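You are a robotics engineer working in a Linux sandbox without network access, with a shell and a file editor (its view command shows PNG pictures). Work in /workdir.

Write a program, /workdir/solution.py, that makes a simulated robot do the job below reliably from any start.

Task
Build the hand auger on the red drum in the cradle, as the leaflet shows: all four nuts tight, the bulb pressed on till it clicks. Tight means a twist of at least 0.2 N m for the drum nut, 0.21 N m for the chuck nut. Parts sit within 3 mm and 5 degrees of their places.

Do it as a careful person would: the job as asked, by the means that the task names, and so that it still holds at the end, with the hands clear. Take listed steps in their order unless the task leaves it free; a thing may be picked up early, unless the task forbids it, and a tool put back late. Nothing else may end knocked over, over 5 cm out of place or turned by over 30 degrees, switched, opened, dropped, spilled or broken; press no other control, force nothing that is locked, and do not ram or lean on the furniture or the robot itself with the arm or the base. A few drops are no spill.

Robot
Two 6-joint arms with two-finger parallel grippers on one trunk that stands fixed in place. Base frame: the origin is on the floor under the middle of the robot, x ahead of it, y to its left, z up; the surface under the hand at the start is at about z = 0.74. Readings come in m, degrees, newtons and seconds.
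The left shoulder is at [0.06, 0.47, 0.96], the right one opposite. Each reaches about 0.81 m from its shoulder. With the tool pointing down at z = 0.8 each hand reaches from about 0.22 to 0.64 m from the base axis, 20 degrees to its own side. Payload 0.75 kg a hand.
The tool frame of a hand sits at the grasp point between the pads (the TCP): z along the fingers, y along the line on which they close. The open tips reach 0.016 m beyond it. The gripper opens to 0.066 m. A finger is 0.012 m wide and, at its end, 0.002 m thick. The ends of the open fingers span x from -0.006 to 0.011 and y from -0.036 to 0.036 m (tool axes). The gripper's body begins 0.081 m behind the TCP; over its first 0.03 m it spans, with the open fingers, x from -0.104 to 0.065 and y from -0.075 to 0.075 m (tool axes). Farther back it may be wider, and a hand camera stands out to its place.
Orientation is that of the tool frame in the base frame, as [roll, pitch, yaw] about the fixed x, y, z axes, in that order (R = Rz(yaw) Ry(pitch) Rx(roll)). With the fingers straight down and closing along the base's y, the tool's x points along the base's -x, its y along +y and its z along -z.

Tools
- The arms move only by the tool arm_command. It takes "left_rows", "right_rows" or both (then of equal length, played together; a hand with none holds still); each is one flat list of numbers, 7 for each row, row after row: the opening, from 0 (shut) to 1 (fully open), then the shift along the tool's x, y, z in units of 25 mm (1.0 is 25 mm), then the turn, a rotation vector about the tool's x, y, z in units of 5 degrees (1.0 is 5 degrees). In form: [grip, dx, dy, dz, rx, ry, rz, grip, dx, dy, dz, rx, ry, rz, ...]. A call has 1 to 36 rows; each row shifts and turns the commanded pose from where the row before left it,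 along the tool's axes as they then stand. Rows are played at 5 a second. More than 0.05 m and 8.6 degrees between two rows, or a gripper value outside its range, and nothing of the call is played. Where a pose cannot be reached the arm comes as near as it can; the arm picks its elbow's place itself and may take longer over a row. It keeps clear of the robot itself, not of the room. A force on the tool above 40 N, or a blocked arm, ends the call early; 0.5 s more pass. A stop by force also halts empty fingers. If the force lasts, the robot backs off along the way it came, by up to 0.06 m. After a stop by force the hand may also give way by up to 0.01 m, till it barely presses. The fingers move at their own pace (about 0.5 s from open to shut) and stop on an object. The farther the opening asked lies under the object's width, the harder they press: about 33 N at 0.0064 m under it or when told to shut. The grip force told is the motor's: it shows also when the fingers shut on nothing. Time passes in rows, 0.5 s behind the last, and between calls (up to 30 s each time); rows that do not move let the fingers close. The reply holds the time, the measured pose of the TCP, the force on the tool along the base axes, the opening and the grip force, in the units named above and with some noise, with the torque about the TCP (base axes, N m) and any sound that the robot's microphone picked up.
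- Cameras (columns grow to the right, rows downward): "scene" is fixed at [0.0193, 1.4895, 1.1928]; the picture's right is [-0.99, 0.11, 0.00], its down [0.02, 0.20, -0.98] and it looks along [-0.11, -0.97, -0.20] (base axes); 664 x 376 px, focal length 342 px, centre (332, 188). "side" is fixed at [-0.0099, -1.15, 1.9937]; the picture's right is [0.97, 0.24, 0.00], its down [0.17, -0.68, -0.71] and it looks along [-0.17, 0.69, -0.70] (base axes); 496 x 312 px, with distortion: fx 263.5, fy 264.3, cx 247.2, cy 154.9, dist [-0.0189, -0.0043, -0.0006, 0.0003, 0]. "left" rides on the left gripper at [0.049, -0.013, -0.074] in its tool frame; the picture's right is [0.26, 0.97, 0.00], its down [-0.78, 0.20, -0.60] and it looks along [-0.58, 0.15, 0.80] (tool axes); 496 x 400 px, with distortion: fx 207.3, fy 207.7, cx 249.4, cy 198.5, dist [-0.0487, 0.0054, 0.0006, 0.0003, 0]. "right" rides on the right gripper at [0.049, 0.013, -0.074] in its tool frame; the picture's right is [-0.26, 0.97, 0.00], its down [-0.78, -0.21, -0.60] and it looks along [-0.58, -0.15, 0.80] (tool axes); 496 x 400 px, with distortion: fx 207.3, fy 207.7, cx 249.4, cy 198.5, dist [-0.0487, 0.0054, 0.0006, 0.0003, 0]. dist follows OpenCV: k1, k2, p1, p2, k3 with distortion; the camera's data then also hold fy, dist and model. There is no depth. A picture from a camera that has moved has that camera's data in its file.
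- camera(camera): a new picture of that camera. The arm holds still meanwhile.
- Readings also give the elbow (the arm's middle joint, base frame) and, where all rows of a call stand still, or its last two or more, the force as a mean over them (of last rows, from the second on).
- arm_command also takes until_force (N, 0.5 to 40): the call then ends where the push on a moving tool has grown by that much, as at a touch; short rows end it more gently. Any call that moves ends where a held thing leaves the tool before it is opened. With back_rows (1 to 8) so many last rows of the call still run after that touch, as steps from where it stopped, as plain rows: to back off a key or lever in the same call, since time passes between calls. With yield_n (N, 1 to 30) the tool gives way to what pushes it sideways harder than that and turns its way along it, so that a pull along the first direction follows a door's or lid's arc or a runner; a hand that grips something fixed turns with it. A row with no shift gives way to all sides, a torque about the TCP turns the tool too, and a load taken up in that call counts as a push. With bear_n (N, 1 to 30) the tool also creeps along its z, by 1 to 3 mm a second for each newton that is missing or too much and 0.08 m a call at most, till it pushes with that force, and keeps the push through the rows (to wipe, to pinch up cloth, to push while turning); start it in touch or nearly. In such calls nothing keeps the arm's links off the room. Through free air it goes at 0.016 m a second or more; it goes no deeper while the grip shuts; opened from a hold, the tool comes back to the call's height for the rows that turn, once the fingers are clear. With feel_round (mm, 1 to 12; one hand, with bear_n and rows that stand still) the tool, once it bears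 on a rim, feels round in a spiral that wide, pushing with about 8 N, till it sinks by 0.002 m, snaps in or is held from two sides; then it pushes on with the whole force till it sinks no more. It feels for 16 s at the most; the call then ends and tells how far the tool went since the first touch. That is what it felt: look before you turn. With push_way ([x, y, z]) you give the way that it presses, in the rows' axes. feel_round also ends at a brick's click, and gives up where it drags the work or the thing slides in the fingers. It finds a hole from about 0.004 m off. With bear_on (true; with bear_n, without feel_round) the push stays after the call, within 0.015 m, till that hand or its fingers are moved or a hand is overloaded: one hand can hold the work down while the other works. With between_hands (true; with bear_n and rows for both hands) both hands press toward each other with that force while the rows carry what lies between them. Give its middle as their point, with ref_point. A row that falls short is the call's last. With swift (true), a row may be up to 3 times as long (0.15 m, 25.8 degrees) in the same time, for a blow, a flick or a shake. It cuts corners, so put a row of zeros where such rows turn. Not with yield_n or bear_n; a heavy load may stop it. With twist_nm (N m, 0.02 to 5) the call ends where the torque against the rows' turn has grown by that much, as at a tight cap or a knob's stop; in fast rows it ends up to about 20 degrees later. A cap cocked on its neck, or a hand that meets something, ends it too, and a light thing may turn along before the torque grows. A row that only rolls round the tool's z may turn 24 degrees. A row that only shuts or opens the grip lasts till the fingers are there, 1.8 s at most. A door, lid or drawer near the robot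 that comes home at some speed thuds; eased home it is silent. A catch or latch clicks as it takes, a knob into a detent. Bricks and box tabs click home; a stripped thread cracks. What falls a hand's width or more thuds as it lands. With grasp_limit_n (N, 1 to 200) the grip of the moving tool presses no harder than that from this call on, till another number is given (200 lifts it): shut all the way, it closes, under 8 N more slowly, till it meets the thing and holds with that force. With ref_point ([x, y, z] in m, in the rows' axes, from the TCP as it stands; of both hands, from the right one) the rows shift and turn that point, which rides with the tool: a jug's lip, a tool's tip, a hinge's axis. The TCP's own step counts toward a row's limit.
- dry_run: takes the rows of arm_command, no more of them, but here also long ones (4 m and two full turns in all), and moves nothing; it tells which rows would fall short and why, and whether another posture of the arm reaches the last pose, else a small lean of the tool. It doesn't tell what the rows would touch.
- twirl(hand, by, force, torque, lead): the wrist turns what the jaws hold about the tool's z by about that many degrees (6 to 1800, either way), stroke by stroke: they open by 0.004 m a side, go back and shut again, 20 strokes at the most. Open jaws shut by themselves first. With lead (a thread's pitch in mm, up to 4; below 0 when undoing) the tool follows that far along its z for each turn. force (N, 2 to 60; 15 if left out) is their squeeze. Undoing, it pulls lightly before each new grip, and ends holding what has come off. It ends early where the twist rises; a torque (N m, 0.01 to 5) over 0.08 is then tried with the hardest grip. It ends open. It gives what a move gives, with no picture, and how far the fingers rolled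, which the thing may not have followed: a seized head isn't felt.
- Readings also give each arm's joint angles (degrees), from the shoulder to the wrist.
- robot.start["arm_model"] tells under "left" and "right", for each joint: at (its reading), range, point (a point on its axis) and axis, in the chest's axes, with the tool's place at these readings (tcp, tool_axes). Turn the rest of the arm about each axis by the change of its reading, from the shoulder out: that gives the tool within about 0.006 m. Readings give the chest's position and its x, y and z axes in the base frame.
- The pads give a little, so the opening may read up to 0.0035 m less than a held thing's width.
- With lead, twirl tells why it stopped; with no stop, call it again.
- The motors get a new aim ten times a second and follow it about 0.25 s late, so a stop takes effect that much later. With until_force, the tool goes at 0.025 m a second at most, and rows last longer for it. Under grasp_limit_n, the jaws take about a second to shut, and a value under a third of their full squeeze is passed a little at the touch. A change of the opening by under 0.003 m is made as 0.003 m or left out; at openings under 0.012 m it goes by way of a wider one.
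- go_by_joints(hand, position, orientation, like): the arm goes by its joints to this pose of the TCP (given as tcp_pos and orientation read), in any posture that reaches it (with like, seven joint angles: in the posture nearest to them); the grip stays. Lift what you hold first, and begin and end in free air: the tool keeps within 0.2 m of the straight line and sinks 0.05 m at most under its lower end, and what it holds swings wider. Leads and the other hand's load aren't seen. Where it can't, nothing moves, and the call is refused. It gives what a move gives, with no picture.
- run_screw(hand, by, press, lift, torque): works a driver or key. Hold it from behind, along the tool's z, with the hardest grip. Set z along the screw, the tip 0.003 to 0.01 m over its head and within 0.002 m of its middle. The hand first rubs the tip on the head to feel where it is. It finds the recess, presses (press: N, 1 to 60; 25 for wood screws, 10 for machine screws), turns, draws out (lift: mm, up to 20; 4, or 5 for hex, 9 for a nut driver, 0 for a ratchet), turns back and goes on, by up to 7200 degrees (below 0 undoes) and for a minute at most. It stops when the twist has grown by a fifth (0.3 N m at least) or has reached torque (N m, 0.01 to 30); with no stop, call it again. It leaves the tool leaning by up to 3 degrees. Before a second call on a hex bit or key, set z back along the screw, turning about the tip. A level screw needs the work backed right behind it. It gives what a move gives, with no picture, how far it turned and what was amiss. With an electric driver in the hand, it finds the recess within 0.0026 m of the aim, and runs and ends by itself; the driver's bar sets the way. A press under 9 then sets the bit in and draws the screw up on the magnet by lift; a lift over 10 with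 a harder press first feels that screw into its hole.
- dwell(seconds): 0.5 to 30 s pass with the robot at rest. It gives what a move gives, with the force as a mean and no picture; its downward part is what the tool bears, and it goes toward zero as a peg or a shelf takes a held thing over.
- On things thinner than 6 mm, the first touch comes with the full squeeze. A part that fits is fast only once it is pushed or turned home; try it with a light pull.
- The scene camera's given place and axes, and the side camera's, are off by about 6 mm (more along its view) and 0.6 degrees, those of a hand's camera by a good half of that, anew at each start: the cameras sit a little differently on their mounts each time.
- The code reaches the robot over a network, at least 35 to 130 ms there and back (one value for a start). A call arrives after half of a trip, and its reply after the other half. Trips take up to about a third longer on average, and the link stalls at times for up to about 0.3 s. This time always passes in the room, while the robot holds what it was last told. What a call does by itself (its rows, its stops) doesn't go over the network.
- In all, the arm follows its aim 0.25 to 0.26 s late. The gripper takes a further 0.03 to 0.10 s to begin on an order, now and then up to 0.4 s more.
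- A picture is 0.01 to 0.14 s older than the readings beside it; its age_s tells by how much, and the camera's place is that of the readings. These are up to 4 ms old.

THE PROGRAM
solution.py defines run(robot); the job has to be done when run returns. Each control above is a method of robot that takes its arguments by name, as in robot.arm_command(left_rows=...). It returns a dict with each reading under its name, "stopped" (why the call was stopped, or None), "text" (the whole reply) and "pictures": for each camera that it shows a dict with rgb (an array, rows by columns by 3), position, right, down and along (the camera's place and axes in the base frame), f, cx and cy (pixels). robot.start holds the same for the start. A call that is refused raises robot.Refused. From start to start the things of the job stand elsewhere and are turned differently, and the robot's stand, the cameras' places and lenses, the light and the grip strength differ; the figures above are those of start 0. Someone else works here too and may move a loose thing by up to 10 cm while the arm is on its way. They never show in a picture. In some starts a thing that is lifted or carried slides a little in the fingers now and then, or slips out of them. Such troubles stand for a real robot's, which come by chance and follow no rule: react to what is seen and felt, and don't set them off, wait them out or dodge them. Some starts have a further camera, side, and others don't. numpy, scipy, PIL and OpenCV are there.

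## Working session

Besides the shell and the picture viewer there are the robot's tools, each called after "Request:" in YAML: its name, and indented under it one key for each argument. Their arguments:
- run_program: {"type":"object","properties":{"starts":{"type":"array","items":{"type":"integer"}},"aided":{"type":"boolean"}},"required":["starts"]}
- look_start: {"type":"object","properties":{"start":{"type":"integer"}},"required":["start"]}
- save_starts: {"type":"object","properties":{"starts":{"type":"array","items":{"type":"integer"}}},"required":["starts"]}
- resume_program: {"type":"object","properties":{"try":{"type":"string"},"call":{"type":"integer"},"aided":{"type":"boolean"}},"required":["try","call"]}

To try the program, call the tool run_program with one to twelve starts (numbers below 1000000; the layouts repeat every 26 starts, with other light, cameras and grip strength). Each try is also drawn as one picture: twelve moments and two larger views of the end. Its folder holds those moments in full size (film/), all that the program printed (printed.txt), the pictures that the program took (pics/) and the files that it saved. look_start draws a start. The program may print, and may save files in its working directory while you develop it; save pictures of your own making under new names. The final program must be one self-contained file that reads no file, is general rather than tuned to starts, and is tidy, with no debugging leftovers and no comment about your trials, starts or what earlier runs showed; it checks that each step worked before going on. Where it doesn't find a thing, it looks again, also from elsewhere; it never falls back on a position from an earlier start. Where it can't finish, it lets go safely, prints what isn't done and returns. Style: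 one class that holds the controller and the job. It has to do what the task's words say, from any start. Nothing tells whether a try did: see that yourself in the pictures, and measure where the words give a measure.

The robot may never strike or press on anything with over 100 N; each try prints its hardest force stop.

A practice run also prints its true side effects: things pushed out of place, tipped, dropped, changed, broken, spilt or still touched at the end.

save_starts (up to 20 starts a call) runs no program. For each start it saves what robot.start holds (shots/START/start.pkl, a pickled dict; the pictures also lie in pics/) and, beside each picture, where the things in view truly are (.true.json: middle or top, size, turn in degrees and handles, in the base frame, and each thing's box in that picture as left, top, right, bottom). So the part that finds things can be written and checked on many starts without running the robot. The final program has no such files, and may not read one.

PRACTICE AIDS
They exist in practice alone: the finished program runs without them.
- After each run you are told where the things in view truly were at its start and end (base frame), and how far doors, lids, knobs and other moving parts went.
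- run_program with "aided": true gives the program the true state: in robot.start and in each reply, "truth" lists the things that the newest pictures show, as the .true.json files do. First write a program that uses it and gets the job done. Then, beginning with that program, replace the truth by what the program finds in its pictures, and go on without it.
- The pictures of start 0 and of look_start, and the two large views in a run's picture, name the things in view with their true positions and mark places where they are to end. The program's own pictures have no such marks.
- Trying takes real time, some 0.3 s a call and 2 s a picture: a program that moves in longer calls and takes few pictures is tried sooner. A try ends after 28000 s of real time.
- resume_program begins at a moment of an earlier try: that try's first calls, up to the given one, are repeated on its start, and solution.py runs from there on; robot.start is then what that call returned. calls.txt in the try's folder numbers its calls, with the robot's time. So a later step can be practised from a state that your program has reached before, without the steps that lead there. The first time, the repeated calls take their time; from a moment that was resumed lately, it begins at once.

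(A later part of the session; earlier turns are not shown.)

```bash
cd /workdir/dev; cat job_2.py
```

```text
    # ------------------------------------------------------------ putting parts on the drum

    def add(self, thing, seat):
        """Counts a part as built in, at a place in the drum's frame."""
        thing.seat, thing.place = seat, self.drum.place @ seat

    def built(self, but):
        """The shape of what has been built, without the coil."""
        return [solid for thing in self.things if thing.seat is not None and thing.kind is not COIL and thing is not but
                for solid in placed(thing.kind.shape, thing.seat)]

    def post_witness(self, arm, target):
        """Brings the other hand's camera to where it sees a point from the side; tells that arm, or None."""
        other, space = self.other(arm), self.space(hand=arm)
        self.set_grip(other, OPENING, 0)
        ahead = heading(self.tool(arm)[:3, 1]) - 90
        for swing in sorted((-30, -15, 0, 15, 30), key=lambda s: abs(wrap(heading(target - other.shoulder) + s - ahead - 90, 180))):
            tool = self.vantage(other, target, swing, 42, 0, np.array([-0.02, 0, 0.085]), space)
            if tool is not None and np.linalg.norm(tool[:3, 3] - target) < 0.2:
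                self.travel(other, tool, alone=False)
                return other
        return None

    def inspect(self, arm, witness=None, part=None):
        """Fits the drum's place as an arm reckons it and the cable's place in the drum.

        With them goes the held part's place in the fingers, or else the seat of a part that has been put on.
        """
        views = [self.look(looker) for looker in (arm, witness) if looker]
        tool, shape, thing, middle = self.tool(arm), self.built(part), arm.held, pose(self.drum.place[:3, 3] + UP * 0.1)
        coil = next((other for other in self.things if other.kind is COIL and other.seat is not None), None)
        fingers = [(FINGERS[k], tool @ pose([0, side * arm.opening / 2, 0])) for k, side in enumerate((1, -1))]

        def layout(x):
            drum, items = nudged(self.drum.place, x), []
            bodies = [(shape, drum)] + ([(CABLE, drum @ pose([*x[6:8], coil.seat[2, 3]]))] if coil else [])
            bodies += [(thing.kind.shape, tool @ self.regrasped(thing, x[8:14]) @ thing.grasp)] if thing else []
            bodies += [(part.kind.shape, drum @ nudged(part.seat, x[8:14]))] if part else []
            for view in views:
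                eye = inverse(view.pose if view.arm is arm else nudged(middle, x[14:]) @ inverse(middle) @ view.pose)
                seen = [(solids, eye @ place) for solids, place in bodies]
                screens = view.screens + [(solids, eye @ place) for solids, place in fingers if view.arm is not arm]
                items += [(view, *body, screens + [other for other in seen if other is not body]) for body in seen]
            return items

        loose = [0.3 * MM, 0.3 * MM, 3 * MM, 0.3, 0.3, 3] if part else [MM, 0.4 * MM, MM, 0.5, 1, 0.5]
        slack = min(CABLE_SLACK.get(other.kind.name, 2 * MM) for other in self.things if other.seat is not None)
        spread = [2 * MM] * 3 + [0.4, 0.4, 2] + [slack] * 2 + loose + [3 * MM] * 3 + [0.5] * 3
        start, found = np.zeros(20), None
        start[6:8] = np.clip(coil.seat[:2, 3], -slack, slack) if coil else 0
        if witness:
            view, solids, place, screens = next(item for item in layout(start) if item[0].arm is witness)
            shift = best_shift(view, contour(view, solids, place, screens, 4), 14)[0]
            start[14:17] = -view.pose[:3, :2] @ shift * place[2, 3] / view.focal[0]
        for yaw in (0, -2.5, 2.5):
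            start[5] = yaw
            result = fit(layout, spread, (7, 5, 3, 2, 1.5, 1.5), start)
            found = result if found is None or result.scores[0] > found.scores[0] else found
            if found.scores[0] > 0.6:
                break
        if thing:
            own = [(item, score) for item, score in zip(layout(found.x), found.scores) if item[1] is thing.kind.shape]
            thing.grasp, thing.score = self.regrasped(thing, found.x[8:14]) @ thing.grasp, max(score for _, score in own)
            if thing.score < 0.6:
                self.fit_grasp(arm, [(view, place @ inverse(thing.grasp), screens) for (view, _, place, screens), _ in own])
        if part:
            self.add(part, nudged(part.seat, found.x[8:14] * [0, 0, 1, 0, 0, 1]))
        if coil:
            self.add(coil, pose([*found.x[6:8], coil.seat[2, 3]]))
        found.site = nudged(self.drum.place, found.x)
        return found

    def on_cable(self, seat):
        """A seat moved sideways onto the cable."""
        coil = next(thing for thing in self.things if thing.kind is COIL)
        return pose([*coil.seat[:2, 3], seat[2, 3]], seat[:3, :3])

    def dock(self, arm, witness, seat, level, depth, cable=False, mouth=0.0, turning=(0.5, 0.5, 0.5)):
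        """Lines the held part up above a level where it meets something, and lowers it past that by some depth.

        The seat is its place in the drum's frame, the level a height above that, and the mouth the height on the part that
        meets the other thing. It tells the tool's pose for the part on its seat.
        """
        thing, site, doubts = arm.held, self.drum.place, 0
        for attempt, offset in enumerate(SEARCH):
            if attempt or -self.miss(arm, site @ seat @ inverse(thing.grasp), PAD)[2] > level + 0.012:
                self.line(arm, pose(UP * (level + 0.006)) @ site @ seat @ inverse(thing.grasp), 0.012)
                if self.gauge_grasp(arm) > 0.003:
                    self.line(arm, pose(UP * (level + 0.006)) @ site @ seat @ inverse(thing.grasp), 0.012)
            grasp, site = thing.grasp, self.inspect(arm, witness).site
            doubts += thing.score < CLEARLY
            if doubts > 1:
                raise Trouble(f'it is not clear how the {thing.kind.name} sits in the fingers')
            if thing.score < CLEARLY or self.slip(thing, grasp, thing.grasp) > 0.004:
                continue
            seat = self.on_cable(seat) if cable else seat
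            goal, point = site @ seat @ inverse(thing.grasp), carry(thing.grasp, UP * mouth)
            goal = pose(turn('z', heading(goal[:3, 1]) - 90) @ offset) @ goal
            self.settle(arm, pose(UP * (level + 0.003)) @ goal, point, 0.4 * MM, turning=turning)
            if self.lower(arm, pose(UP * (level - depth)) @ goal, point, 0.005) < min(depth - 0.004, 0.008):
                return goal
        raise Trouble(f'the {thing.kind.name} does not go on')

    def target(self, thing):
        """The goal of a part on the drum; the pistol grip can be turned there later, but hardly from behind a far drum."""
        goal = self.goal(thing, self.drum.place @ thing.step.seat, thing.step.low, thing.step.high)
        if thing.kind is GRIP:
            far = min(np.hypot(*(self.drum.place[:2, 3] - arm.shoulder[:2])) for arm in self.arms) > 0.545
            goal.spin_cost = lambda turned: abs(wrap(turned)) / 35 + (abs(wrap(turned)) > 2.5) + 5 * far * (wrap(turned) > 32)
        return goal

    def present(self, thing):
        """Fetches a part and holds it above its seat; tells the arm, and the seat turned as the part is."""
        goal = self.target(thing)
        arm = self.fetch(thing, goal)
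        return arm, thing.step.seat @ self.bring(arm, goal)

    def seated(self, thing, seat, slack=0.0025):
        """Looks whether a part sits at a seat or within some slack of it; if so it counts as built in."""
        place = thing.place
        for side in (0, 40):
            self.add(thing, seat)
            if self.view_work(thing, side).scores[-1] > CLEARLY and abs(thing.seat[2, 3] - seat[2, 3]) < slack:
                self.add(thing, pose([*thing.seat[:2, 3], seat[2, 3]], thing.seat[:3, :3] if thing.kind is GRIP else seat[:3, :3]))
                return True
        thing.place, thing.seat = place, None
        return False

    def let_be(self, arm, seat, margin=0.008, slack=0.0025):
        """Lets go of the held part on the drum and checks that it has got to its seat."""
        thing, thuds = arm.held, self.thuds
        self.release(arm, self.drum.place @ seat, margin)
        if self.thuds > thuds or not self.seated(thing, seat, slack):
            thing.place = None
            raise Trouble(f'the {thing.kind.name} does not sit in its place')

    def seat_coil(self, thing):
        arm, seat = self.present(thing)
        tool, foot = self.drum.place @ seat @ inverse(thing.grasp), thing.grasp[:3, 3]
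        for attempt in range(5):
            self.line(arm, pose(UP * 0.03) @ tool, 0.008)
            self.gauge_grasp(arm)
            tool = pose(polar(1.5 * MM * (attempt > 1), 120 * attempt)) @ self.drum.place @ seat @ inverse(thing.grasp)
            self.settle(arm, pose(UP * 0.026) @ tool, foot, 0.7 * MM, 2 * MM)
            if self.lower(arm, pose(-UP * 0.004) @ tool, foot, 0.012) < 0.014:
                return self.let_be(arm, seat, 0.025, 0.004)
        raise Trouble('the coil does not go into the drum')

    def seat_cover(self, thing):
        arm, seat = self.present(thing)
        witness = self.post_witness(arm, self.drum.place[:3, 3] + UP * 0.07)
        tool = self.dock(arm, witness, seat, 0.13, 0.055, True, 0.06)
        self.lower(arm, pose(UP * 0.035) @ tool, thing.grasp[:3, 3])
        tool = self.dock(arm, witness, seat, 0.0205, 0.01, turning=(0.5, 0.5, 1.5))
        if self.lower(arm, pose(-UP * 0.004) @ tool, thing.grasp[:3, 3], 0.008) > 0.007:
            raise Trouble('the cover does not go down onto the drum')
        self.let_be(arm, np.eye(4), 0.012)

    def slide_on(self, thing):
        """Puts a part over the cable and slides it down to its seat."""
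        arm, seat = self.present(thing)
        witness = self.post_witness(arm, self.drum.place[:3, 3] + UP * (thing.step.level - 0.015))
        tool = self.dock(arm, witness, seat, thing.step.level - seat[2, 3], 0.009, thing.kind is COLLET)
        body, space = hand_points(arm.side, thing.kind.width + 0.008), self.space()
        heights = np.arange(0, thing.step.low, 0.002)
        low = next((z for z in heights if clearance(space, pose(UP * z) @ tool[None], body) > 2 * MM), thing.step.low)
        self.lower(arm, pose(UP * (low or -0.004)) @ tool, thing.grasp[:3, 3], 0.012)
        self.let_be(arm, pose(UP * 0.006 * (thing.kind is CHUCK)) @ seat, slack=0.004 if thing.kind is CHUCK else 0.003)

    def plan_swing(self, thing):
        """The arm, the poses of its shut fingers and the angle for the next push on the pistol grip's handle."""
        now, space, best = heading(thing.seat[:3, 0]), self.space([thing]), (np.inf,)
        whole = wrap(HANDLE - now)
        sweeps = set(np.clip(whole, [-100, -40], [100, 40]))
        for back, sweep, radius, arm in product((0.027, 0.048), sweeps, (0.085, 0.105, 0.055), self.arms):
            start, end = np.degrees(np.arcsin(np.array([back, 0.017]) / radius))
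            points = [carry(self.drum.place, polar(radius, now + np.sign(sweep) * angle, thing.seat[2, 3] + 0.0385 - 0.17 * radius))
                      for angle in np.linspace(-start, abs(sweep) - end, 3 + int(abs(sweep) / 5))]
            ahead = heading(self.drum.place[:3, 3] - arm.shoulder)
            for swing, tilt in product(range(-80, 81, 20), (10, 25, 40, 55, 70)):
                path = np.array([hand_at(point, TIP, ahead + swing, tilt) for point in points])
                cost = abs(whole - sweep) / 30 + tilt / 50 + 20 * abs(radius - 0.09) + 200 * (back - 0.027)
                if cost < best[0] and misses(carry(inverse(thing.place) @ path[0], hand_points(arm.side, 0)), GRIP.posts):
                    best = min(best, (cost + self.stance(arm, path[None], 0, space)[0], arm, path, sweep), key=lambda way: way[0])
        if best[0] == np.inf:
            raise Trouble('the handle of the pistol grip is out of reach')
        return best[1:]

    def swing_handle(self, thing):
        """Pushes the pistol grip's handle round with the shut fingers till it points as in the leaflet."""
        for attempt in range(10):
            self.view_work(thing)
            if abs(wrap(HANDLE - heading(thing.seat[:3, 0]))) < 2 + 0.2 * attempt:
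                return
            arm, path, sweep = self.plan_swing(thing)
            self.set_grip(arm, 0, 0)
            self.travel(arm, pose(UP * 0.025) @ path[0])
            self.line(arm, path[0], 0.01)
            self.settle(arm, path[0], TIP, MM, tries=2)
            self.follow(arm, [self.joints(arm, tool) for tool in path[1:]], 0.008)
            self.line(arm, pose(UP * 0.025 + 0.004 * unit((path[-2] - path[-1])[:3, 3])) @ self.tool(arm), 0.012)
            self.add(thing, thing.seat @ pose(rotation=turn('z', sweep)))
        raise Trouble('the pistol grip does not point as in the leaflet')

    def view_work(self, thing, side=0):
        """Looks at a part that has been put on, from ahead or else from some degrees to the side, and fits its seat."""
        arms = sorted(self.arms, key=lambda arm: np.linalg.norm(arm.shoulder - thing.place[:3, 3]) + 0.1 * arm.parked)
        space = self.space()
        for swings, arm, tilt in product(((side, -side, 20, -20), (0, 45, -45, 70, -70)), arms, (35, 50, 20)):
            tools = (self.vantage(arm, thing.place[:3, 3], swing, tilt, 0, np.array([-0.02, 0, 0.1]), space) for swing in swings)
            tool = next((tool for tool in tools if tool is not None), None)
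            if tool is not None:
                self.set_grip(arm, OPENING, 0)
                self.travel(arm, tool)
                return self.inspect(arm, part=thing)
        raise Trouble(f'the {thing.kind.name} cannot be looked at')

    def bear(self, arm, tool, point, forces, give):
        """Pushes down at a pose with growing forces till something snaps; tells whether it did, or None if the tool slid off."""
        q, snapped = self.joints(arm, tool), False
        for force in forces:
            self.drive(arm, [(q, -UP * (force - 2)), (q, -UP * force)], 2)
            miss = self.miss(arm, tool, point)
            snapped = any(sound in self.reply['text'] for sound in ('snap', 'click'))
            if snapped or np.linalg.norm(miss[:3]) > give:
                snapped = snapped or None
                break
        self.drive(arm, [(arm.q, -UP * force * share) for share in (0.6, 0.3, 0)])
        return snapped

    def set_bulb(self, thing):
        """Sets the bulb on the cable's end, and tries with a light push that it is borne there."""
        arm, seat = self.present(thing)
        witness = self.post_witness(arm, self.drum.place[:3, 3] + UP * (CABLE_TOP - 0.02))
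        for _ in range(3):
            tool = self.dock(arm, witness, seat, CABLE_TOP - seat[2, 3], 0.006, True)
            if self.bear(arm, pose(UP * 0.0025) @ tool, thing.grasp[:3, 3], (3, 5), 0.008) is not None:
                return self.let_be(arm, self.on_cable(pose(UP * 0.0025) @ seat), slack=0.006)
            self.line(arm, pose(UP * 0.022) @ tool, 0.008)
            self.gauge_grasp(arm)
        raise Trouble('the bulb does not go onto the cable')

    def press_bulb(self, thing):
        """Pushes on the bulb's top with the shut fingertips till it clicks."""
        if thing.seat is None:
            self.set_bulb(thing)
        top, best = UP * BULB.shape[0].outline[-1, 1], (np.inf,)
        for arm, swing, tilt in product(self.arms, (0, -25, 25), (15, 25, 35, 45, 55)):
            azimuth = heading(thing.place[:3, 3] - arm.shoulder) + swing
            path = np.array([hand_at(carry(thing.place, top) + UP * rise, TIP, azimuth, tilt) for rise in (0, 0.03)])
            cost = self.stance(arm, path[None], 0, self.space([thing]))[0] + tilt / 40 + abs(swing) / 50
            best = min(best, (cost, arm, azimuth, tilt), key=lambda way: way[0])
        if best[0] == np.inf:
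            raise Trouble('the bulb is out of reach')
        _, arm, azimuth, tilt = best
        for _ in range(3):
            self.set_grip(arm, 0.03, 0)
            self.travel(arm, hand_at(carry(thing.place, top) + UP * 0.012, TIP, azimuth, tilt))
            site = self.inspect(arm, self.post_witness(arm, thing.place[:3, 3]), thing).site
            tool = hand_at(carry(site @ thing.seat, top), TIP, azimuth, tilt)
            self.set_grip(arm, 0, 0)
            self.settle(arm, pose(UP * 0.004) @ tool, TIP, 0.7 * MM)
            snapped = self.bear(arm, tool, TIP, range(4, 31, 3), 0.006)
            self.line(arm, pose(UP * 0.025) @ tool, 0.01)
            if snapped:
                return self.add(thing, self.on_cable(thing.step.seat))
            if not self.seated(thing, thing.seat, 0.006):
                thing.place = None
                break
        raise Trouble('the bulb does not click on')
```

```bash
cd /workdir/dev; cat job_3.py job_4.py job_5.py
```

```text
    # ------------------------------------------------------------ turning nuts

    def start_nut(self, thing):
        """Sets a drum nut on its stud, where it slides down to the start of its thread, and runs it down."""
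        if thing.seat is None:
            arm, seat = self.present(thing)
            self.dock(arm, None, seat, 0.015, 0.012)
            self.let_be(arm, pose(UP * 0.0055) @ thing.step.seat, 0.006, 0.003)
        self.roll_nut(thing)

    def plan_roll(self, thing):
        """The arm, and the facing, lean and side of a finger's flank, that best roll a drum nut along its rim."""
        top = carry(self.drum.place, [*thing.seat[:2, 3], STUD_TOP])
        outward, best = heading(top - self.drum.place[:3, 3]), (np.inf,)
        ways = list(product(outward + np.arange(-60, 61, 5), np.outer((-1, 1), (30, 35, 40, 44, 48, 52, 56)).ravel(), (1, -1)))
        paths = np.array([[flank_at(top + polar(NUT.width / 2, facing) + polar(along, facing - 90), facing, lean, side)
                           for along in flank_span(lean)] for facing, lean, side in ways])
        for arm in self.arms:
            costs = self.stance(arm, paths, 0, self.space([thing]), push=3)
            costs += [3 * abs(np.cos(np.radians(facing - heading(top - arm.shoulder)))) + abs(abs(lean) - 48) / 20
                      for facing, lean, _ in ways]
            best = min(best, (costs.min(), arm, *ways[costs.argmin()]), key=lambda way: way[0])
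        if best[0] == np.inf:
            raise Trouble('a drum nut is out of reach')
        return best[1:]

    def roll_nut(self, thing):
        """Runs a drum nut down its stud by stroking its rim with the flank of the shut fingers."""
        arm, facing, lean, side = self.plan_roll(thing)
        first, last = flank_span(lean)
        site, push, inset = self.drum.place, -polar(5.5, facing), 0.2 * (last - first)

        def tool(along, gap, rise=0.0):
            top = carry(site, [*thing.seat[:2, 3], STUD_TOP + rise])
            return flank_at(top + polar(NUT.width / 2 + gap, facing) + polar(along, facing - 90), facing, lean, side)

        def stroke(start, end):
            steps = [(start, 0.005, 0.0), (start, -0.002, push / 2)] + [(along, -0.002, push) for along in np.linspace(start, end, 4)]
            steps += [(end, 0.003, 0.0), (end, 0.005, 0.0), ((start + end) / 2, 0.005, 0.0)]
            return [(self.joints(arm, tool(along, gap)), force) for along, gap, force in steps]

        self.park(self.other(arm))
        self.set_grip(arm, 0, 0)
        rounds = [0.0] * int(np.clip(thing.seat[2, 3] - NUT_SEAT - 0.0007, 0, 0.0043) / 0.00085) + [inset] * int(0.34 / (last - first - inset))
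        for _ in range(3):
            self.travel(arm, tool(last, 0.008, 0.025))
            site = self.inspect(arm, part=thing).site
            self.line(arm, tool(last, 0.007), 0.01)
            self.settle(arm, tool(last, 0.005), FLANK * [1, side, 1], MM, tries=2)
            while rounds and self.drive(arm, 3 * (steps := stroke(first + rounds[0], last - rounds[0]))):
                self.rebase(arm, steps[-1][0], 0.3)
                rounds.pop(0)
            self.line(arm, tool(first, 0.01, 0.025), 0.012)
            if not rounds:
                return self.add(thing, pose([*thing.seat[:2, 3], NUT_SEAT]))
        raise Trouble('a drum nut does not run down')

    def plan_pinch(self, thing, middle, shortest, longest, tips):
        """The cost, arm, tilt, lean and azimuths of the best clockwise stroke of the fingers about an upright axis.

        It shuns strokes that would wedge a tilted finger in between a drum nut and the cover.
        """
        best, space, small = Bag(cost=np.inf), self.space([thing]), thing.kind is NUT
        for lean, arm, tilt in product((0, -21, 21, -29, 29) if small else (0,), self.arms, (0, 8, 16, 25, 32, 39, 45, 50)):
            if best.cost < abs(lean) / 10:
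                break
            azimuths = heading(middle - arm.shoulder) + np.arange(150, -151, -3)
            tools = np.array([pinch_at(middle, azimuth, tilt, lean) if small else hand_at(middle, PAD, azimuth, tilt)
                              for azimuth in azimuths])
            costs = self.stance(arm, np.stack([tools, pose(UP * 0.03) @ tools], 1), thing.kind.width + 0.005, space, tips)
            costs += small * (abs(wrap(azimuths - heading(middle - self.drum.place[:3, 3]) - 90)) < 45) * tilt / 6
            for count in range(shortest // 3 + 1, longest // 3 + 2):
                worst = np.lib.stride_tricks.sliding_window_view(costs, count).max(1)
                cost = worst.min() + tilt / 30 + abs(lean) / 28 + 4 * np.log(longest / (3 * count - 3))
                if cost < best.cost:
                    best = Bag(cost=cost, arm=arm, tilt=tilt, lean=lean, azimuths=azimuths[worst.argmin():][:count])
        return best

    def twist(self, arm):
        """The clockwise twist on what the fingers hold, from the last joint's torque."""
        along = self.tool(arm)[:3, 2]
        return (self.reply[arm.name + '_ft_torque'] @ along + 0.07) / along[2]

    def stroke(self, arm, path, push, rows):
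        """Turns the hand along some joint readings; tells the twist felt after each few rows."""
        twists = np.full(-(-len(path) // rows), -np.inf)
        for k in range(len(twists)):
            if not self.drive(arm, [(q, push) for q in path[k * rows:][:rows]]):
                break
            twists[k] = self.twist(arm)
        return twists

    def wrench(self, arm, thing, path, push, rows, idle):
        """Grips a nut and turns it, till the twist is ample or the fingers lose it; tells the twists beyond the idle ones."""
        self.set_grip(arm, 0, 3)
        twists = []
        while len(twists) < len(idle) and max(twists, default=0) < 0.36 and arm.opening > thing.kind.width - 0.003:
            twist = self.stroke(arm, path[len(twists) * rows:][:rows], push, rows)[0] - idle[len(twists)]
            twists.append(twist if arm.opening > thing.kind.width - 0.003 else 0.0)
        self.set_grip(arm, thing.kind.width + 0.008)
        return twists or [0.0]

    def tighten_nut(self, thing):
        """Tightens a drum nut with the fingertips; where the cover is in their way, they slide down it to the nut.

        It tells whether the nut has borne the twist that is asked for.
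        """
        top = carry(self.drum.place, [*thing.seat[:2, 3], STUD_TOP])
        deep, shallow = self.plan_pinch(thing, top - UP * 0.008, 9, 27, MM), self.plan_pinch(thing, top - UP * 0.0025, 9, 27, -MM)
        way, depth, push = (shallow, 0.005, -3 * UP) if shallow.cost + 1.5 < deep.cost else (deep, 0.007, 0.0)
        if way.cost == np.inf:
            raise Trouble('a drum nut is out of reach')
        arm, azimuths = way.arm, np.linspace(way.azimuths[0], way.azimuths[-1], len(way.azimuths) // 2 + 2)
        clear, least = 0.033 * abs(np.sin(np.radians(way.lean))), int(100 / (azimuths[0] - azimuths[-1])) + (way.tilt > 20)

        def tool(azimuth, rise):
            return pinch_at(top + UP * rise, azimuth, way.tilt, way.lean)

        def path(rise):
            return [self.joints(arm, tool(azimuth, rise)) for azimuth in azimuths[1:]]

        self.park(self.other(arm))
        self.set_grip(arm, NUT.width + 0.008, 0)
        self.travel(arm, tool(azimuths[0], clear + 0.012))
        peaks, idle = [], self.stroke(arm, path(clear + 0.012), 0.0, 1)
        while len(peaks) < least or len(peaks) < least + 3 and sorted(peaks)[-3] < 0.25:
            self.line(arm, tool(azimuths[0], clear + 0.007), 0.01)
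            top = carry(self.inspect(arm, part=thing).site, [*thing.seat[:2, 3], STUD_TOP])
            self.add(thing, pose([*thing.seat[:2, 3], NUT_SEAT]))
            if len(peaks) == least and max(peaks) < 0.15:
                break
            self.settle(arm, tool(azimuths[0], clear + 0.003), TIP, 0.7 * MM, tries=3)
            self.drive(arm, [(self.joints(arm, tool(azimuths[0], rise)), push) for rise in (clear / 2 - MM, -depth, -depth)])
            peaks.append(max(self.wrench(arm, thing, path(-depth), push, 1, idle)))
            self.lift(arm, clear + depth + 0.008, 0.008)
        self.lift(arm, 0.02)
        return sorted(peaks)[-2] > 0.2

    def fasten_nut(self, thing):
        for _ in range(3):
            if self.tighten_nut(thing):
                return
            self.roll_nut(thing)
        raise Trouble('a drum nut does not get tight')

    def screw_chuck(self, thing):
        """Screws the chuck nut down, stroke by stroke, till it is tight."""
        middle = self.drum.place[:3, 3] + UP * (SHOULDER + 0.02)
        way = self.plan_pinch(thing, middle, 30, 180, 2 * MM)
        if way.cost == np.inf:
            raise Trouble('the chuck nut is out of reach')
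        arm, tilt, azimuths, turned, hard = way.arm, way.tilt, way.azimuths[::2], 0, 0
        self.park(self.other(arm))
        self.set_grip(arm, CHUCK.width + 0.012, 0)
        self.travel(arm, hand_at(middle + UP * 0.03, PAD, azimuths[0], tilt))
        self.line(arm, hand_at(middle, PAD, azimuths[0], tilt), 0.012)
        middle = carry(self.inspect(arm, part=thing).site, UP * (SHOULDER + 0.02))
        path, rows, idle = [self.joints(arm, hand_at(middle, PAD, azimuth, tilt)) for azimuth in azimuths], 3, None
        while hard < 3 and turned < 3500:
            self.settle(arm, self.tool(arm, path[0]), PAD, MM, tries=2)
            if idle is None:
                idle = self.stroke(arm, path[1:], 0.0, rows)
                done = len(path)
            else:
                twists = self.wrench(arm, thing, path[1:], -1.5 * UP, rows, idle)
                done, hard = rows * len(twists), hard + 1 if np.percentile(twists, 70) > 0.17 else 0
            self.follow(arm, path[:done][::-1])
            turned += 6 * done
        self.lift(arm, 0.03)
        if hard < 3 or not self.seated(thing, thing.step.seat):
            raise Trouble('the chuck nut does not get tight')

    # ------------------------------------------------------------ finding things

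    def sweep(self, shift):
        """Pictures of the whole table from well above everything."""
        views, space = [], self.space()
        for arm in self.arms:
            for x, y, tilt in ((0.5, 0.34, 15), (0.49, 0.11, 18), (0.4, 0.09, 0), (0.28, 0.09, 0), (0.28, 0.34, 0), (0.4, 0.34, 0)):
                tools = np.array([pose([x - back, (y + shift) * arm.side, z], attitude(0, tilt))
                                  for z in (1.0, 1.03, 1.06) for back in (0, 0.02, 0.04)])
                costs = strain(backward(arm, pose(-arm.offsets[6:9]) @ tools) - arm.offsets[:6])
                fit_for_use = (costs < 2) & (self.room(arm, tools, hand_points(arm.side, OPENING), space) > 0.025)
                if fit_for_use.any():
                    views.append(self.look_from(arm, tools[fit_for_use.argmax()]))
        return views

    def find_drum(self, views):
        """Tells the drum from the other red things, and takes the views that show it as its first sightings."""
        best = 0.55, None
        for view in views:
            label(view)
        for place in candidates(views, DRUM, False, True)[:3]:
            for view in best_views(DRUM, place, views)[:2]:
                found = sight(view, DRUM.shape, inverse(view.pose) @ place, 40, range(-60, 60, 6))
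                if found.score > best[0] and abs((view.pose @ found.place)[2, 3] - RIM) < 0.03:
                    best = found.score, view.pose @ found.place
        if best[1] is not None:
            self.drum.place = pose([*best[1][:2, 3], RIM], turn('z', wrap(heading(best[1][:3, 0]), 120)))
            for view in views:
                if likeness(view, DRUM, self.drum.place)[1] > 0.6:
                    self.sight_drum(view, 40, range(-12, 13, 4))

    def spot(self, kind, views, allowed):
        """The best rated place of a part of some kind, standing or lying; those far off or tried in vain count for less."""
        best = Bag(rating=0.0)
        for toppled in (False, True) if kind.posts[0, 2] < 0.02 else (False,):
            for place in candidates(views, kind, toppled, allowed)[:3 if toppled or kind is COVER else 6]:
                for raised in np.unique(self.boards[np.linalg.norm(SPOTS[..., :2] - place[:2, 3], axis=2) < 0.012]):
                    found = weigh(kind, pose(UP * (BOARD - TABLE) * raised) @ place, views)
                    found.rating -= max(apart(place, self.drum.place)[0] - 0.43, 0)
                    found.rating -= 0.12 * any(name == kind.name and apart(place, decoy)[0] < 0.015 for name, decoy in self.decoys)
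                    best = max(best, found, key=lambda option: option.rating)
        return best

    def locate(self, views):
        """Finds the table, the loose parts and the clutter in some views; tells the parts about which it is in doubt."""
        for view in views:
            view.pose = self.eye(view.arm, view.q)
            label(view)
        self.table, self.boards = table_top(votes(views, TABLE + 0.004))
        fixed, doubtful = [thing for thing in self.things if thing.seat is not None], []
        allowed = self.table & (stamp(bare_space(), posts_of(DRUM, self.drum.place))[..., 2] > 0) & (abs(SPOTS[..., 1]) < 0.6)
        for view, thing in product(views, fixed):
            blank(view, thing.kind, thing.place)
        for thing in sorted((part for part in self.parts if part.seat is None), key=lambda part: -part.kind.bulk):
            found = self.spot(thing.kind, views, allowed)
            thing.place, thing.rating = found.place if found.rating > 0.4 else None, found.rating
            doubtful += [thing] * int(found.rating < 0.54)
            for view in views if thing.place is not None else ():
                blank(view, thing.kind, thing.place)
        taken = stamp(bare_space(), np.vstack([posts_of(thing.kind, thing.place) for thing in self.things]))[..., :8].min(2) < 0.006
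        self.clutter = clutter_of(views, self.table & ~taken, self.boards & ~taken)
        return doubtful

    def survey(self, wanted, views=()):
        """Looks over the table, again from elsewhere as long as one of some parts is in doubt."""
        views = list(views) or self.sweep(0)
        for shift in (0.08, -0.05, None):
            doubtful = self.locate(views)
            if shift is None or not any(thing is other for thing, other in product(wanted, doubtful)):
                return
            views += self.sweep(shift)

    def close_views(self, thing):
        """Two pictures of a loose part from close by, along clear lines of sight."""
        height, space, views = thing.kind.posts[:, 4].max(), self.space(), []
        middle = carry(thing.place, thing.kind.posts[:, :3].mean(0) * [1, 1, 0] + UP * 0.3 * height)
        spot, others = np.array([-0.02, 0, 0.05 + thing.kind.bulk + 0.25 * height + 0.02]), self.space([thing])
        for arm in sorted(self.arms, key=lambda arm: np.linalg.norm(arm.shoulder - middle)):
            for swing, tilt in ((-30, 25), (30, 25), (0, 10), (-30, 45), (30, 45), (0, -15), (-65, 35), (65, 35), (0, 55)):
                tool = self.vantage(arm, middle, swing, tilt, 0, spot, space)
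                if tool is not None and gaps(others, np.linspace(carry(tool, arm.mount[:3, 3]), middle, 20)[:-2]).min() > MM:
                    views.append(self.look_from(arm, tool))
                    label(views[-1])
                if len(views) == 2:
                    return views
        return views

    def distrust(self, thing):
        self.decoys.append((thing.kind.name, thing.place))
        thing.place = None

    def find(self, thing):
        """Fits the places of a loose part and its neighbours from close by; if it is gone, the table is surveyed anew."""
        for _ in range(3):
            if thing.place is None:
                self.survey([thing])
            if thing.place is None:
                break
            views = self.close_views(thing)
            for other in (other for other in self.things if other is not thing):
                if other.seat is None and apart(other.place, thing.place)[0] < 0.08 + other.kind.bulk:
                    found = weigh(other.kind, other.place, views)
                    other.place = found.place if found.rating > 0.55 else other.place
                for view in views:
                    blank(view, other.kind, other.place)
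            near = np.linalg.norm(SPOTS[..., :2] - thing.place[:2, 3], axis=2) < (0.13 if thing.kind is GRIP else 0.02 + thing.kind.bulk)
            found = max(weigh(thing.kind, thing.place, views), self.spot(thing.kind, views, near), key=lambda found: found.rating)
            thing.rating = found.rating
            if found.rating > thing.kind.least:
                thing.place = found.place
                return
            self.distrust(thing)
        raise Trouble(f'the {thing.kind.name} is not to be seen')

    # ------------------------------------------------------------ the whole job

    def prepare(self):
        """Gauges the cameras and the arms, and finds the drum and the parts."""
        for arm in self.arms:
            self.gauge_camera(arm)
        views = []
        for shift in (0, 0.08, -0.05):
            if self.drum.place is None:
                views += self.sweep(shift)
                self.find_drum(views)
        if self.drum.place is None:
            raise Trouble('the drum is not to be seen')
        arms = sorted(self.arms, key=lambda arm: np.linalg.norm(arm.shoulder - self.drum.place[:3, 3]))
        for ways, wanted in zip(GAUGING, (self.parts[:2], self.parts)):
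            for arm in arms:
                self.gauge_arm(arm, ways)
            self.survey(wanted, views)

    def recover(self):
        """Takes the hands up and off the work, and stands on the table what one of them holds."""
        for arm in sorted(self.arms, key=lambda arm: bool(arm.held)):
            if arm.held:
                place = self.tool(arm) @ arm.held.grasp
                if np.hypot(*(place - self.drum.place)[:2, 3]) < 0.1:
                    step = arm.held.step
                    self.line(arm, pose(UP * max(RIM + step.seat[2, 3] + step.high - place[2, 3], 0)) @ self.tool(arm), 0.012)
                self.put_back(arm)
            elif not arm.parked:
                self.set_grip(arm, arm.opening + 0.006)
                self.lift(arm, 0.03)
            self.park(arm)

    def persist(self, action, *things):
        """Does a step; after trouble, it recovers and tries the step again."""
        for left in (2, 1, 0):
            try:
                return action(*things)
            except (Trouble, self.robot.Refused):
                if not left:
                    raise
            try:
                self.recover()
            except Trouble:
                self.recover()

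    def steps(self):
        coil, cover, *nuts, ring, grip, collet, chuck, bulb = self.parts
        return [('find the parts', self.prepare), ('move hemmed-in parts', self.gather), ('lay the coil in', self.seat_coil, coil),
                ('move hemmed-in parts', self.gather), ('put the cover on', self.seat_cover, cover),
                *[(f'run drum nut {k + 1} down', self.start_nut, nut) for k, nut in enumerate(nuts)],
                *[(f'tighten drum nut {k + 1}', self.fasten_nut, nut) for k, nut in enumerate(nuts)],
                ('put the thrust ring on', self.slide_on, ring), ('put the pistol grip on', self.slide_on, grip),
                ('point the pistol grip as in the leaflet', self.swing_handle, grip),
                ('put the collet on', self.slide_on, collet), ('put the chuck nut on', self.slide_on, chuck),
                ('tighten the chuck nut', self.screw_chuck, chuck), ('press the bulb on', self.press_bulb, bulb),
                ('check how the pistol grip points', self.swing_handle, grip)]

    def run(self):
        steps = self.steps()
        try:
            while steps:
                self.persist(*steps[0][1:])
                steps.pop(0)
            print('The auger is built.')
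        except (Trouble, self.robot.Refused) as trouble:
            print(f'Stopped: {trouble}. Not done:', '; '.join(step[0] for step in steps))
        for _ in range(2):
            try:
                return self.recover()
            except (Trouble, self.robot.Refused) as trouble:
                print(f'The hands are not clear yet: {trouble}.')
```

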